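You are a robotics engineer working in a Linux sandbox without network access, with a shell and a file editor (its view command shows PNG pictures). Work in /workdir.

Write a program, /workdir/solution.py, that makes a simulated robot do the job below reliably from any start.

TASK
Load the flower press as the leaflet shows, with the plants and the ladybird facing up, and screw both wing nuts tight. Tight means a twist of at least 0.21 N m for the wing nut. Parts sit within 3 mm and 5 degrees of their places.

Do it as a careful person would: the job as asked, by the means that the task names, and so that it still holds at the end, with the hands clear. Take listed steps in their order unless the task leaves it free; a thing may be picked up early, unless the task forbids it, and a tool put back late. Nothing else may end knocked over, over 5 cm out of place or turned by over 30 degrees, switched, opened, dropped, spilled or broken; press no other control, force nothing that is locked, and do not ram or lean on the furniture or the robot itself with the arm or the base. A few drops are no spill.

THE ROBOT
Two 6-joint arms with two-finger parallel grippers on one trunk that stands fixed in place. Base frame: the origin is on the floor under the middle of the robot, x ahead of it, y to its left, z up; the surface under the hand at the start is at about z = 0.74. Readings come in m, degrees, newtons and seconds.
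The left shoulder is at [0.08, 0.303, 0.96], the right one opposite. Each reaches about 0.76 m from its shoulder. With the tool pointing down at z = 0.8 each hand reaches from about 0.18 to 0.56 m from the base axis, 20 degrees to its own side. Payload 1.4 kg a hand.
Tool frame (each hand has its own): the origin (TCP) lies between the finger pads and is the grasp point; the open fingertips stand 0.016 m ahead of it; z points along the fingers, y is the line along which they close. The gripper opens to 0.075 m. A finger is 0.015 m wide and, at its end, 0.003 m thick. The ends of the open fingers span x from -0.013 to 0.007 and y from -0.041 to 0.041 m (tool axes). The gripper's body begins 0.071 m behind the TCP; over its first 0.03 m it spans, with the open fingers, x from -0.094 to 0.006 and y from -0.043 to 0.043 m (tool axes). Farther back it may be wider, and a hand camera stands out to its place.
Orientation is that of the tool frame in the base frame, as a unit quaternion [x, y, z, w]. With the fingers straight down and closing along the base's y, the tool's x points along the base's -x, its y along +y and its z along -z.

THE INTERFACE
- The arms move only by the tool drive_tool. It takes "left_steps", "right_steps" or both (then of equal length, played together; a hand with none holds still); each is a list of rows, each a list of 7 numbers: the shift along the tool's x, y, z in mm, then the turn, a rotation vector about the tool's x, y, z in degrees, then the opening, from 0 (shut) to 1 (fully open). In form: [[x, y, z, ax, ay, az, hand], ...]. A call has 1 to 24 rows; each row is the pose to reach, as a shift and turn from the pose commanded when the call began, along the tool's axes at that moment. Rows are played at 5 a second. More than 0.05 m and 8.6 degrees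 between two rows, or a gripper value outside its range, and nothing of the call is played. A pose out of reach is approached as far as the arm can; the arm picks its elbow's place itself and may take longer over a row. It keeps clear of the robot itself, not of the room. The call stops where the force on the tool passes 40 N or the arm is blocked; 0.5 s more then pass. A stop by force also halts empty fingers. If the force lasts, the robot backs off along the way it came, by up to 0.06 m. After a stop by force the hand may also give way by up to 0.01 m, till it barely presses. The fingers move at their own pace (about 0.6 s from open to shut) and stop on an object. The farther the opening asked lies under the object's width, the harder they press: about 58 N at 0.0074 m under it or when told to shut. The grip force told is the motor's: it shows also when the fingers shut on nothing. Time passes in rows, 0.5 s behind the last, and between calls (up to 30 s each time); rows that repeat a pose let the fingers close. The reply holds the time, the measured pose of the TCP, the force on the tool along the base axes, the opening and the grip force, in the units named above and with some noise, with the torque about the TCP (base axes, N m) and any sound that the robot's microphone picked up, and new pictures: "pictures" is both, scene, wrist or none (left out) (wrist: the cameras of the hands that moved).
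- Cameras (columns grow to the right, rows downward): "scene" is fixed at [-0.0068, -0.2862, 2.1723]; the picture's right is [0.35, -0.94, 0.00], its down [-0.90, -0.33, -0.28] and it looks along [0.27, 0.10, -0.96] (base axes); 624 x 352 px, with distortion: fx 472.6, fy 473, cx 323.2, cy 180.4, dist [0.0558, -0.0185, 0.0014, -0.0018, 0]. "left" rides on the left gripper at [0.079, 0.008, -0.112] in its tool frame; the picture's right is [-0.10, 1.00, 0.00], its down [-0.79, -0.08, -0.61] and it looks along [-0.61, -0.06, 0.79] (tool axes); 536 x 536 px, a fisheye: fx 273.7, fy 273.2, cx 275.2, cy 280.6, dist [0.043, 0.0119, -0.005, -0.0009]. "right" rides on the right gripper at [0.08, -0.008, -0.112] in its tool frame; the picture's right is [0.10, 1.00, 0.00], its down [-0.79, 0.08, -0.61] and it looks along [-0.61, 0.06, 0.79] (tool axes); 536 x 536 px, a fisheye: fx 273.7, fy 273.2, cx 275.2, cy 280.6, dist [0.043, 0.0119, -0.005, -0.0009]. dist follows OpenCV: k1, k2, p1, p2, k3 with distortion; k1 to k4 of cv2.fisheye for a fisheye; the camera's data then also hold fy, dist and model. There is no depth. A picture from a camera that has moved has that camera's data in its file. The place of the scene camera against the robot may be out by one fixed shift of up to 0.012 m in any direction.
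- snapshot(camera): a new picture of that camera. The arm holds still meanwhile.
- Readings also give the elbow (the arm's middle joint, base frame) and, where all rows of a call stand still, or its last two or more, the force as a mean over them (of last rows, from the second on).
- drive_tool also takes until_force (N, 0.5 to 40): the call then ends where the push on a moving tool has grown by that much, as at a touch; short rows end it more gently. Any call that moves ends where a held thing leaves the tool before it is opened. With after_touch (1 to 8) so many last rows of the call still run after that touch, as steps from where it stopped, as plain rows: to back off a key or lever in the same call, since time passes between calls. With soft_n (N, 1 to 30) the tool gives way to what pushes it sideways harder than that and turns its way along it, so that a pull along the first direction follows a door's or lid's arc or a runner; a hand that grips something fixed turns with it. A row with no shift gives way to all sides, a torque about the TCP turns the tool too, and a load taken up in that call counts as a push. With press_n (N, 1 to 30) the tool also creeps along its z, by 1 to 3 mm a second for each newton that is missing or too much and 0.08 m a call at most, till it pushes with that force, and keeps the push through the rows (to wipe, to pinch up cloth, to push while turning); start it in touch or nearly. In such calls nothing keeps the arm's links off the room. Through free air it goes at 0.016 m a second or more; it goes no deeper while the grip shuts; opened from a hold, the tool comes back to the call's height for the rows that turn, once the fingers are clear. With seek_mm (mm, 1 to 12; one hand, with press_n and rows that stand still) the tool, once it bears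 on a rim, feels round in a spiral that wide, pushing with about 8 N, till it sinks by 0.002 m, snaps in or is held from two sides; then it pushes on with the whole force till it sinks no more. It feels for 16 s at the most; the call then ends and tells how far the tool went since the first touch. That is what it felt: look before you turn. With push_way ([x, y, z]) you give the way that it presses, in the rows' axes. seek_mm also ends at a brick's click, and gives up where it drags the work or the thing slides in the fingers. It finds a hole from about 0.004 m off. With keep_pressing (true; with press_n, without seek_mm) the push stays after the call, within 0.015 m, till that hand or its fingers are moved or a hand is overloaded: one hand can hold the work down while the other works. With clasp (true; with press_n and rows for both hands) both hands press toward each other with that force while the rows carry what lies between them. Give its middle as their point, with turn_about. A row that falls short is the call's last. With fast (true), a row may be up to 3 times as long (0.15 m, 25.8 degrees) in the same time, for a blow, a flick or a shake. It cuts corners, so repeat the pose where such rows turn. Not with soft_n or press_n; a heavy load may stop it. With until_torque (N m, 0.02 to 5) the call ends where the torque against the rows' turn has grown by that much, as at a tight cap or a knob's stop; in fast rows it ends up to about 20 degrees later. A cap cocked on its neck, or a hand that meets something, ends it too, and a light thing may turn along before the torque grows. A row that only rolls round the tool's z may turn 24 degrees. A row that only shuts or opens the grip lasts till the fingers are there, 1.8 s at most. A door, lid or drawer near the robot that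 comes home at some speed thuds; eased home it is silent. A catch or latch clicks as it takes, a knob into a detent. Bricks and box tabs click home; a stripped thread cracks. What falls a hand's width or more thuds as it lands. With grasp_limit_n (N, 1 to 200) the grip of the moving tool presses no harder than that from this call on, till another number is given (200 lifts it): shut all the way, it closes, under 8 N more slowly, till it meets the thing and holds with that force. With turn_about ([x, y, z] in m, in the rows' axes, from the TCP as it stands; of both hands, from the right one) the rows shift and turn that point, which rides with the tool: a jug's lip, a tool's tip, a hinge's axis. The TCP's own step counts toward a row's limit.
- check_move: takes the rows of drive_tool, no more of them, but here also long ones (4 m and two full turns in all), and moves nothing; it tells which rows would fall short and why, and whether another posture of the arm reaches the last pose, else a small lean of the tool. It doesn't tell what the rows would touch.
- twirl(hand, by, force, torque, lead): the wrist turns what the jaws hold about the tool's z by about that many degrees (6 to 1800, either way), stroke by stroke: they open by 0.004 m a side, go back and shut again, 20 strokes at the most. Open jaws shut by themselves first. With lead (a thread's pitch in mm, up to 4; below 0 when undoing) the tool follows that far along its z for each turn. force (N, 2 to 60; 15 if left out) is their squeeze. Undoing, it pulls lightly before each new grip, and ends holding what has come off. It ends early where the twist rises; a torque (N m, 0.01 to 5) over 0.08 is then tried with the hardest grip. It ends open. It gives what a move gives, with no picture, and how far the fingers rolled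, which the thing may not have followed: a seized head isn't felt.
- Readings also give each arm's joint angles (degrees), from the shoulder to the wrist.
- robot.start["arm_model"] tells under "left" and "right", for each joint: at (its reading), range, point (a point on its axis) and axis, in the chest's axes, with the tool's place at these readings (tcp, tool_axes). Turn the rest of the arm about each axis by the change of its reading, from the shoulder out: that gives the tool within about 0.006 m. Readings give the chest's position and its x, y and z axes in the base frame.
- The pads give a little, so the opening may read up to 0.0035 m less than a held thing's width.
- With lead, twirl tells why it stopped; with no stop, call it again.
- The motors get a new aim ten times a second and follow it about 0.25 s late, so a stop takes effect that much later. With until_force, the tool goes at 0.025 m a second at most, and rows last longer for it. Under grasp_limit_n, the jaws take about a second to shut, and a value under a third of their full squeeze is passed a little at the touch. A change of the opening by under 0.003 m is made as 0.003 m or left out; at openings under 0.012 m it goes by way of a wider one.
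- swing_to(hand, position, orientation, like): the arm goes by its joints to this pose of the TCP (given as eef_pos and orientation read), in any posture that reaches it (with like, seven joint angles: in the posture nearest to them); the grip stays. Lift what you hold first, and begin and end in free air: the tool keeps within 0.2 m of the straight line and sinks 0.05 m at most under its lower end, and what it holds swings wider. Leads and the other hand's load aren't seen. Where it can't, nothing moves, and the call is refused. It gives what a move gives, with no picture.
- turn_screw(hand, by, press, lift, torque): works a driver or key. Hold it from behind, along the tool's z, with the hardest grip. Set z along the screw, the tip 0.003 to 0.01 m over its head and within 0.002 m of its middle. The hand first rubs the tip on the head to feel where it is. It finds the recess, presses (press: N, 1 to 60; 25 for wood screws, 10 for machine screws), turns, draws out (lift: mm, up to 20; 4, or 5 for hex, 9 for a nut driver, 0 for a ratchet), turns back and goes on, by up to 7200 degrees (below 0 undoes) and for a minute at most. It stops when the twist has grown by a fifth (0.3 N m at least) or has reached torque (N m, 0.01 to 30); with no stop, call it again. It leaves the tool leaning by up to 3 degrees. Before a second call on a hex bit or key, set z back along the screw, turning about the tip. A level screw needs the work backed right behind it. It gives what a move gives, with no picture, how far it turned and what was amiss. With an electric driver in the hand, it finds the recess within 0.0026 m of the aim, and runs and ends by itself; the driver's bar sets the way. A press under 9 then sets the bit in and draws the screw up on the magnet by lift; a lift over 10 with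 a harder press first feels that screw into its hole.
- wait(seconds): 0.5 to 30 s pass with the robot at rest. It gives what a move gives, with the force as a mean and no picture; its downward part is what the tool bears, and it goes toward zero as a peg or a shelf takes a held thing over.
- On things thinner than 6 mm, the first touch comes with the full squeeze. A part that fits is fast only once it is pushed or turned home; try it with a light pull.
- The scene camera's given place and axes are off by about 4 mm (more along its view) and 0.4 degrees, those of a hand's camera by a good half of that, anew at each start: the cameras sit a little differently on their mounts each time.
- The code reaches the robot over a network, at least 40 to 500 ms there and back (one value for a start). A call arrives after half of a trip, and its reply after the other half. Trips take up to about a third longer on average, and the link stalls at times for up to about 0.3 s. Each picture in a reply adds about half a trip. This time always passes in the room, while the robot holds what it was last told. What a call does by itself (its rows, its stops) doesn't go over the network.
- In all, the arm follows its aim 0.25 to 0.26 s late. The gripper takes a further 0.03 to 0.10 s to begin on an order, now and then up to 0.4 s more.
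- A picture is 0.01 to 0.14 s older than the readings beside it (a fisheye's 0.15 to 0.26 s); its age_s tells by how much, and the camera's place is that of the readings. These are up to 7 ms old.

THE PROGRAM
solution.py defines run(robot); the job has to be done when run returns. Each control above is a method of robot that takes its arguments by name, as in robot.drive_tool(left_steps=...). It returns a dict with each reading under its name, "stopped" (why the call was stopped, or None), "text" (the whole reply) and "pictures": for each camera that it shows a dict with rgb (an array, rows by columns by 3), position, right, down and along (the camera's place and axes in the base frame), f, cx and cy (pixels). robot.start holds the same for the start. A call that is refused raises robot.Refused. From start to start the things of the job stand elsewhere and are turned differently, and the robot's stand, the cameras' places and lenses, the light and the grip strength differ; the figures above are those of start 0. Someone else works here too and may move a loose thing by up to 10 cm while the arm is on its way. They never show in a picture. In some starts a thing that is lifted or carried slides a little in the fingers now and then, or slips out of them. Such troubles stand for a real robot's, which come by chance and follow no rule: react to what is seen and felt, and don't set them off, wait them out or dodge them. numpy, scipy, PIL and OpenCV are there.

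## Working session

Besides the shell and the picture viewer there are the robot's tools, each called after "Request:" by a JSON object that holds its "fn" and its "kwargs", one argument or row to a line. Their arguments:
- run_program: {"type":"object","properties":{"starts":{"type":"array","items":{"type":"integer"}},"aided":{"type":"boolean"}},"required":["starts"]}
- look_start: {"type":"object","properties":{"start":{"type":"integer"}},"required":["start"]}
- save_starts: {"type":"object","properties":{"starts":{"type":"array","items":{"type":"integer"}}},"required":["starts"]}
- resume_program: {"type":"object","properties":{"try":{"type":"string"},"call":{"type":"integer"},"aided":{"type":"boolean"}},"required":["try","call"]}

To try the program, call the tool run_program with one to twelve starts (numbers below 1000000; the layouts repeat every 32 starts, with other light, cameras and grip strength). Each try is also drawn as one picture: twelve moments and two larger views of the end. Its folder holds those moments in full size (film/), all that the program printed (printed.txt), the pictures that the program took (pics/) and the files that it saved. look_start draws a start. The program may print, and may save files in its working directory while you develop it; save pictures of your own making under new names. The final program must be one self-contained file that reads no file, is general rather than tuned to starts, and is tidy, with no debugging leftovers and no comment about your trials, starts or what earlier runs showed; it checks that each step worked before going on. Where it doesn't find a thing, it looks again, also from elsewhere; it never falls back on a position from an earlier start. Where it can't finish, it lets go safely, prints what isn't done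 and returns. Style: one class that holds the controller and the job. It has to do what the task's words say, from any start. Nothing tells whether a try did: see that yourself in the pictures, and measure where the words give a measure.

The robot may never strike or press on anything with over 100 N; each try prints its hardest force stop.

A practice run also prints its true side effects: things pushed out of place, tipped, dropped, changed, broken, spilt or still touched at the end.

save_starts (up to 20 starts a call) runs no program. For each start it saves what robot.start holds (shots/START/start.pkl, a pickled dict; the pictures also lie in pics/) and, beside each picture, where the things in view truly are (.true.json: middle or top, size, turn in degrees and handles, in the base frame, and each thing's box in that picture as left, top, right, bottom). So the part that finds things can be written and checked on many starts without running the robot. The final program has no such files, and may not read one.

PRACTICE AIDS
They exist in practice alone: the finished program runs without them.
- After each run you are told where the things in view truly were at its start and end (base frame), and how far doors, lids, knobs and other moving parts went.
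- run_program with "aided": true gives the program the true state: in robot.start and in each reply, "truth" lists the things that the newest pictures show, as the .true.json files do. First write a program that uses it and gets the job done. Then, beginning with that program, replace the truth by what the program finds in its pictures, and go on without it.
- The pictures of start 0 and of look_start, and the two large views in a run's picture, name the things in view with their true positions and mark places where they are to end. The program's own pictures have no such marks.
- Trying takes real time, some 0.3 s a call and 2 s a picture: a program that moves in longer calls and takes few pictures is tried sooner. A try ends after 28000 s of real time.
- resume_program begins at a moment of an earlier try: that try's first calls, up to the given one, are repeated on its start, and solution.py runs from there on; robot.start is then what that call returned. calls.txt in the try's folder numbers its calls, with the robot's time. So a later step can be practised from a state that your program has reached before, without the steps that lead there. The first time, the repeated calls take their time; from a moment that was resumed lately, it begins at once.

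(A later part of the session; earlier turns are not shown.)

View /workdir/view/f0.jpg

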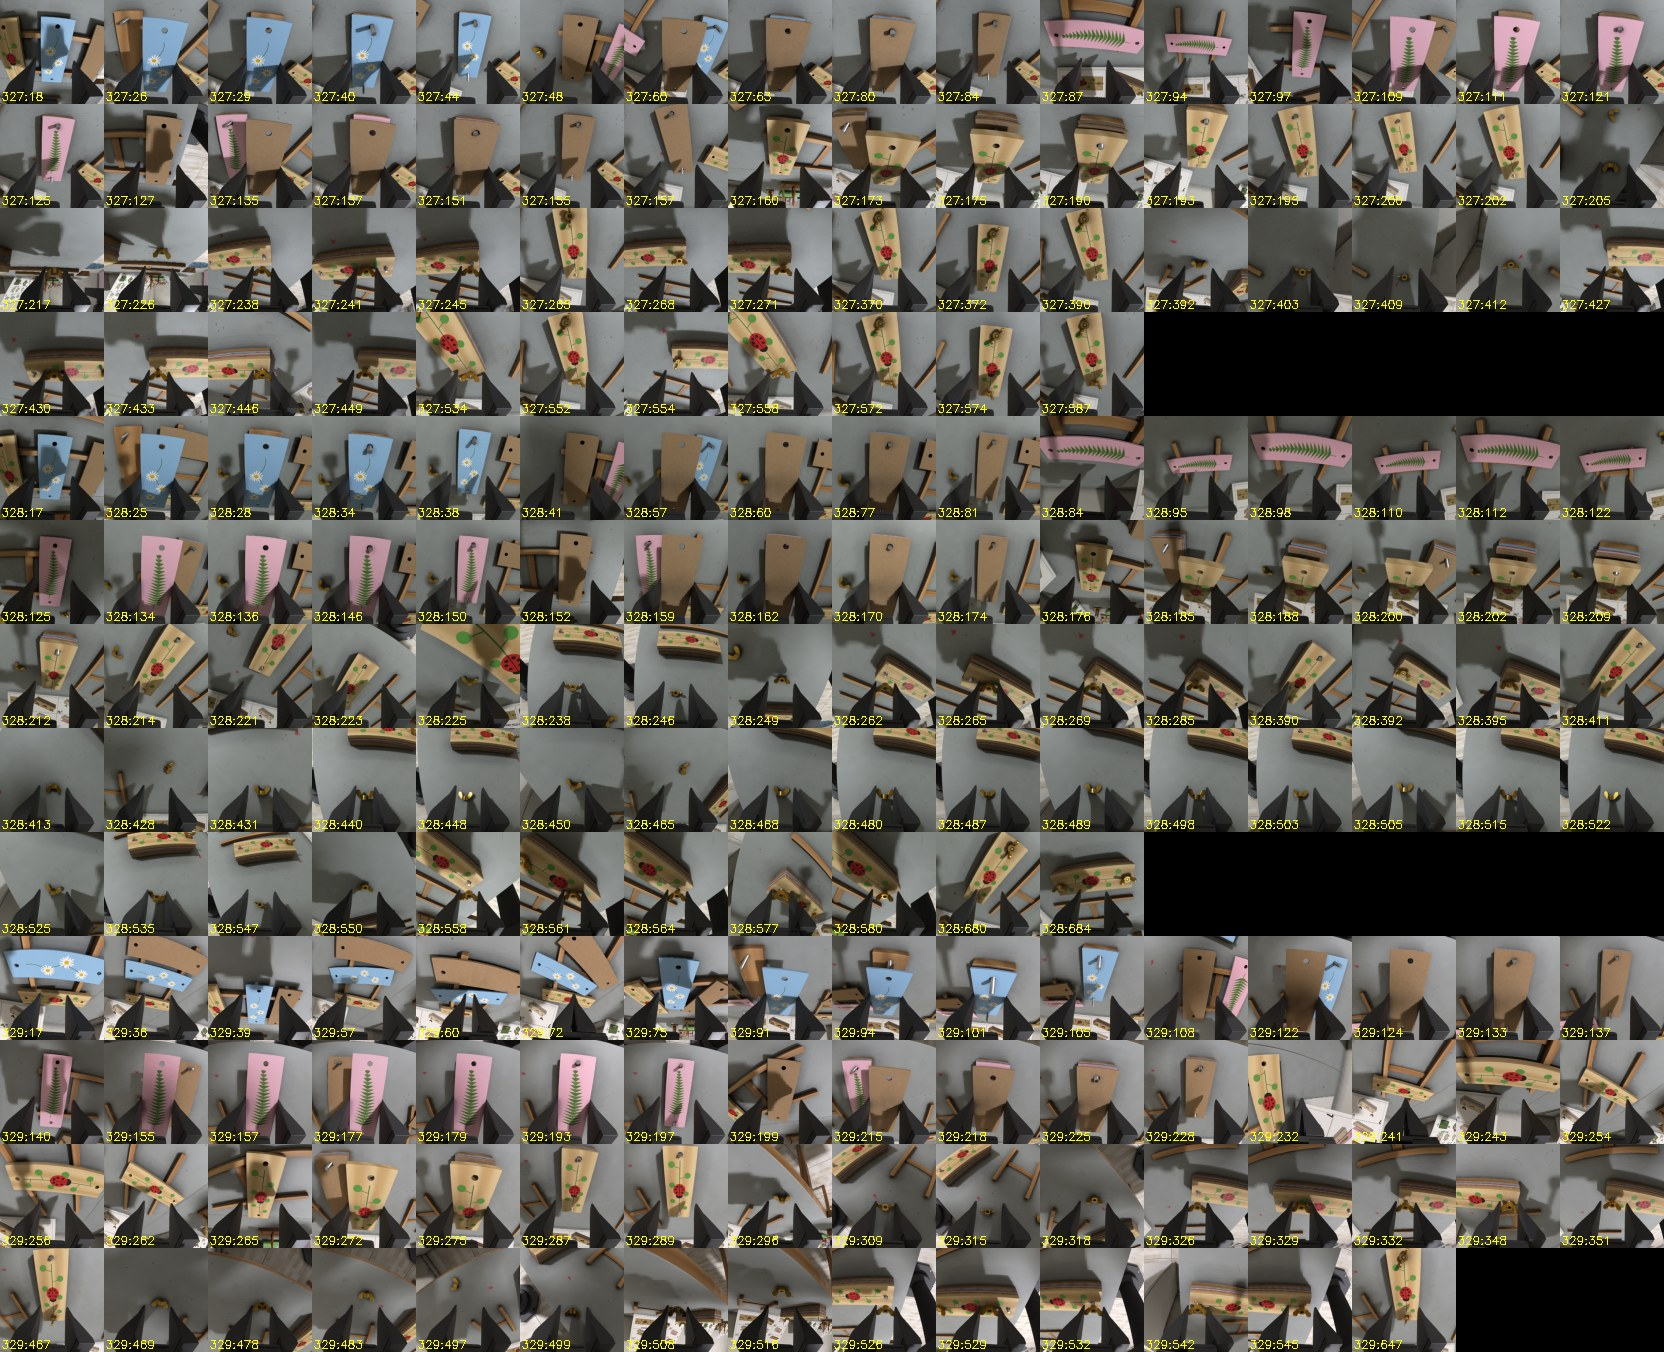

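View /workdir/view/f1.jpg

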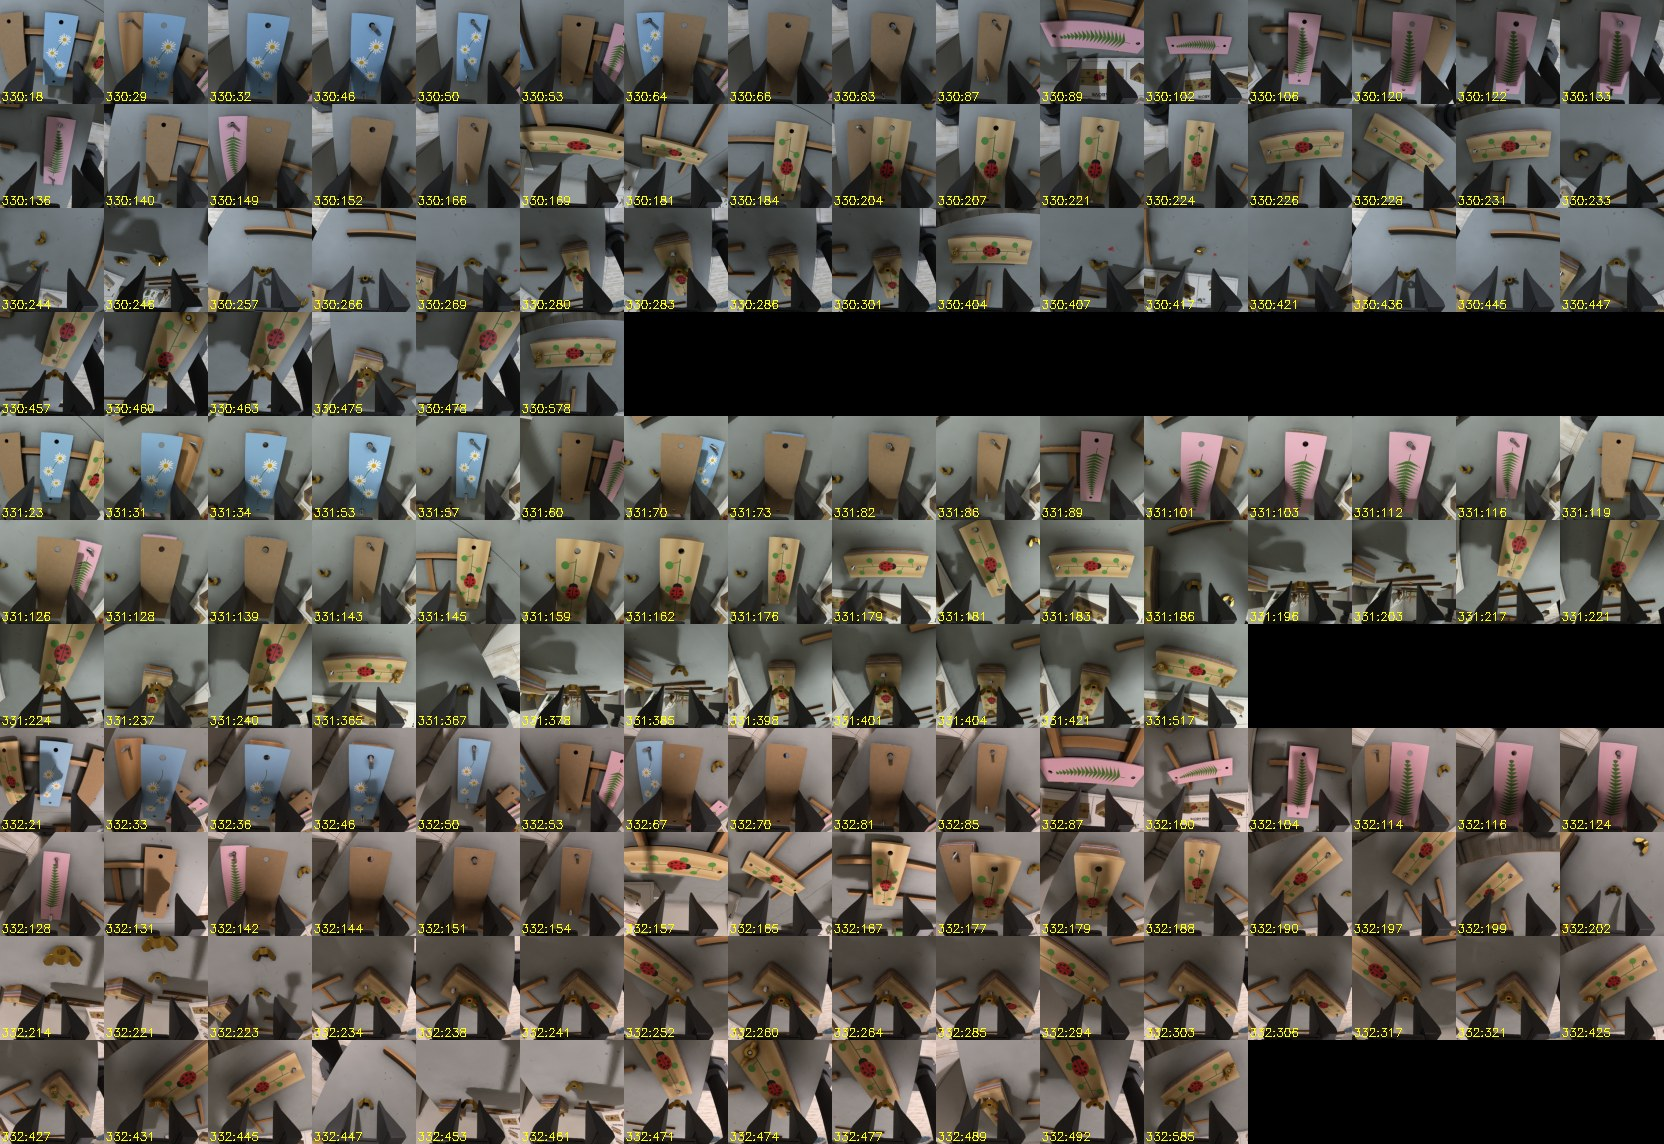

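View /workdir/view/f2.jpg

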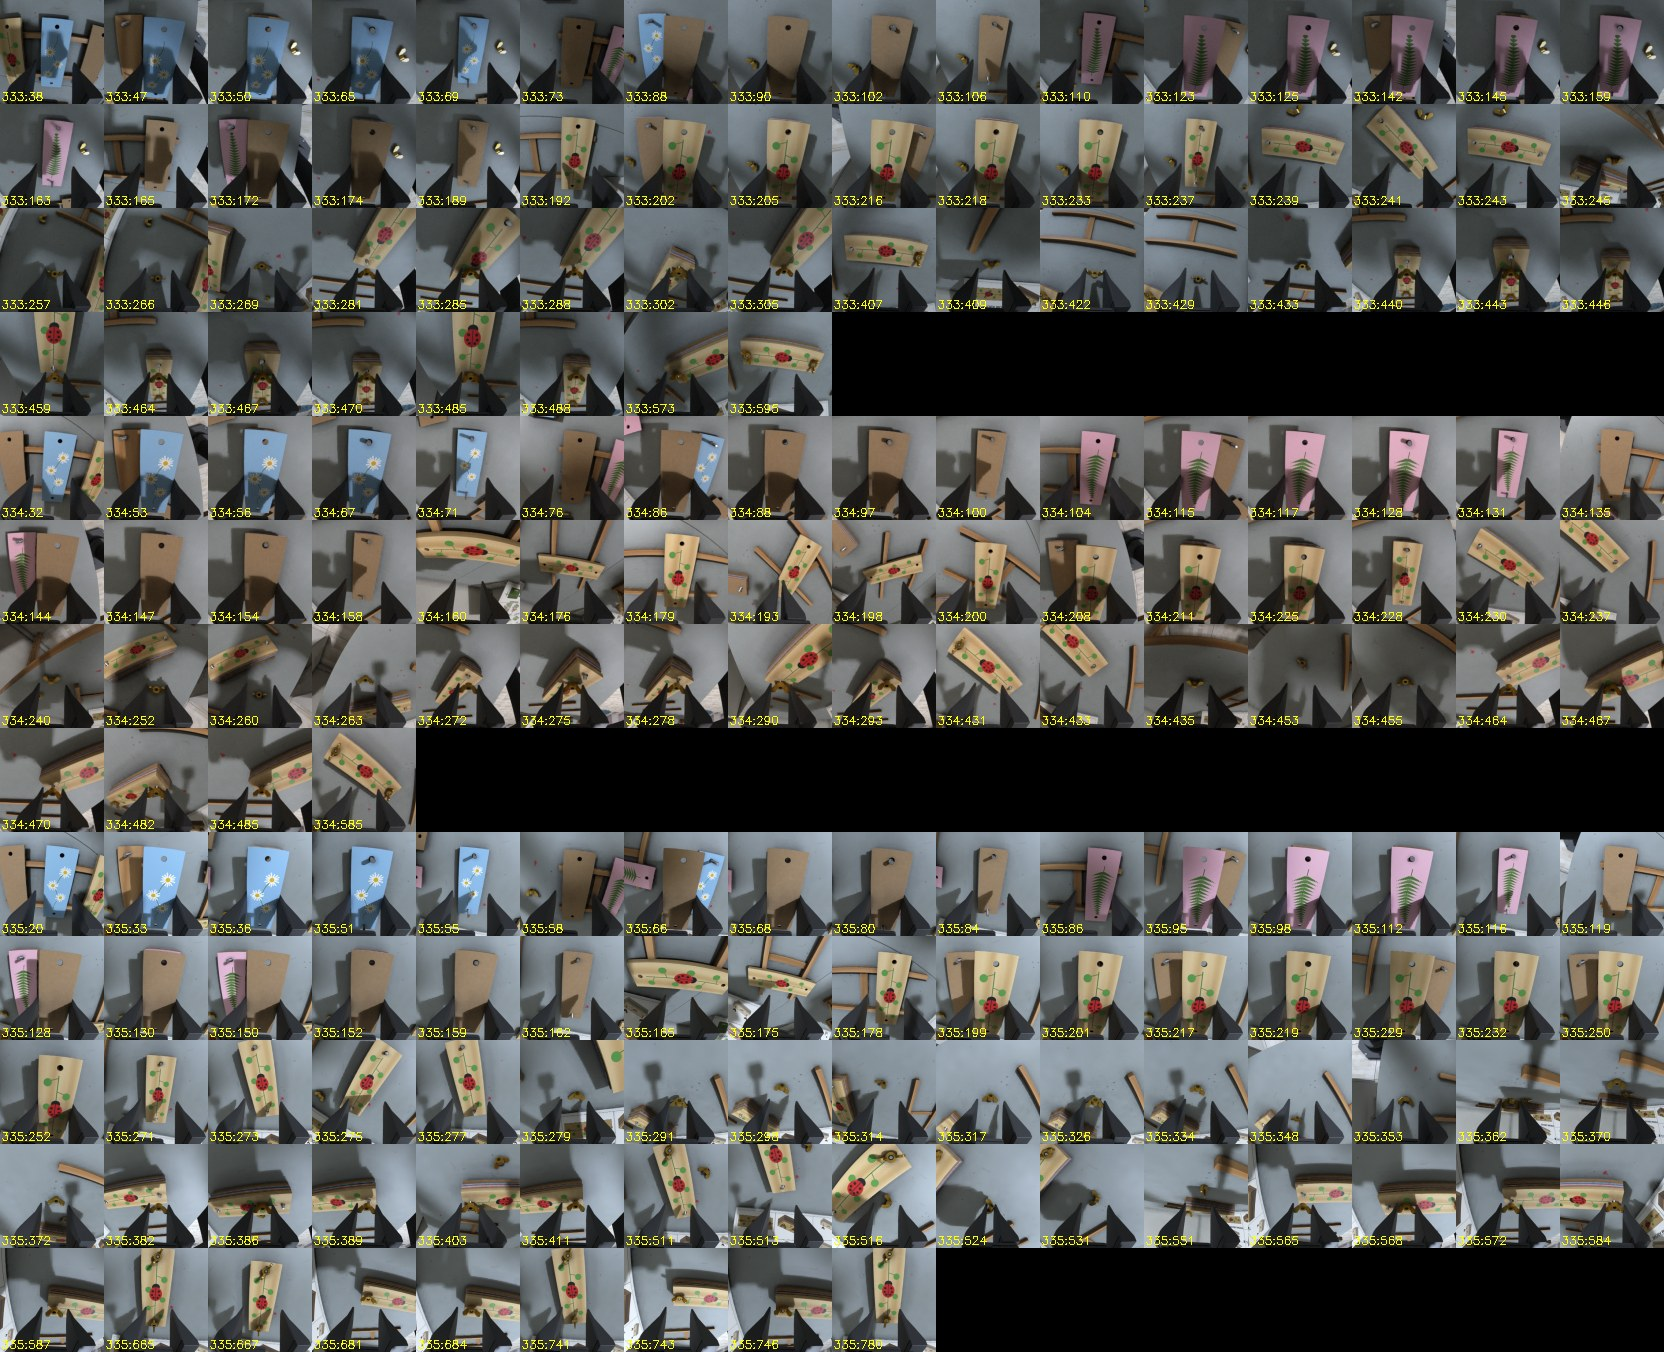

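View /workdir/view/f3.jpg

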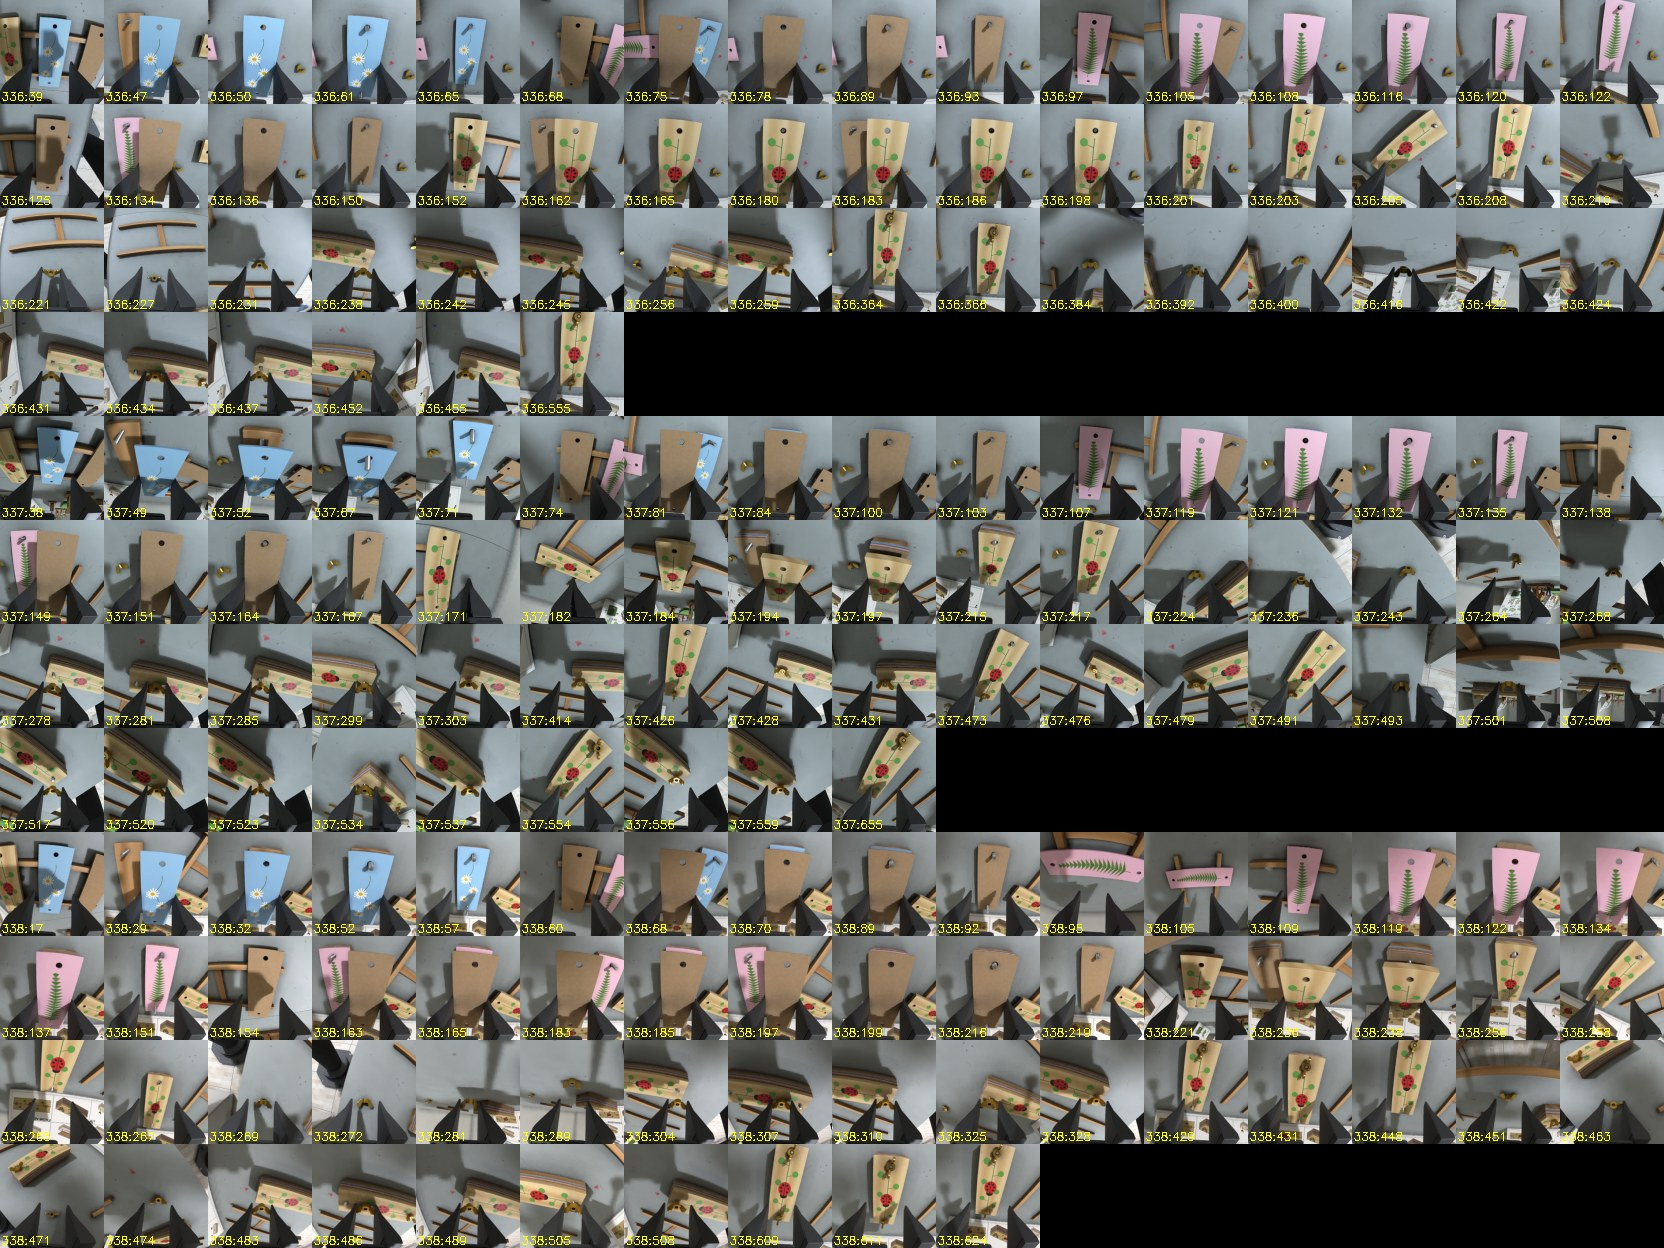

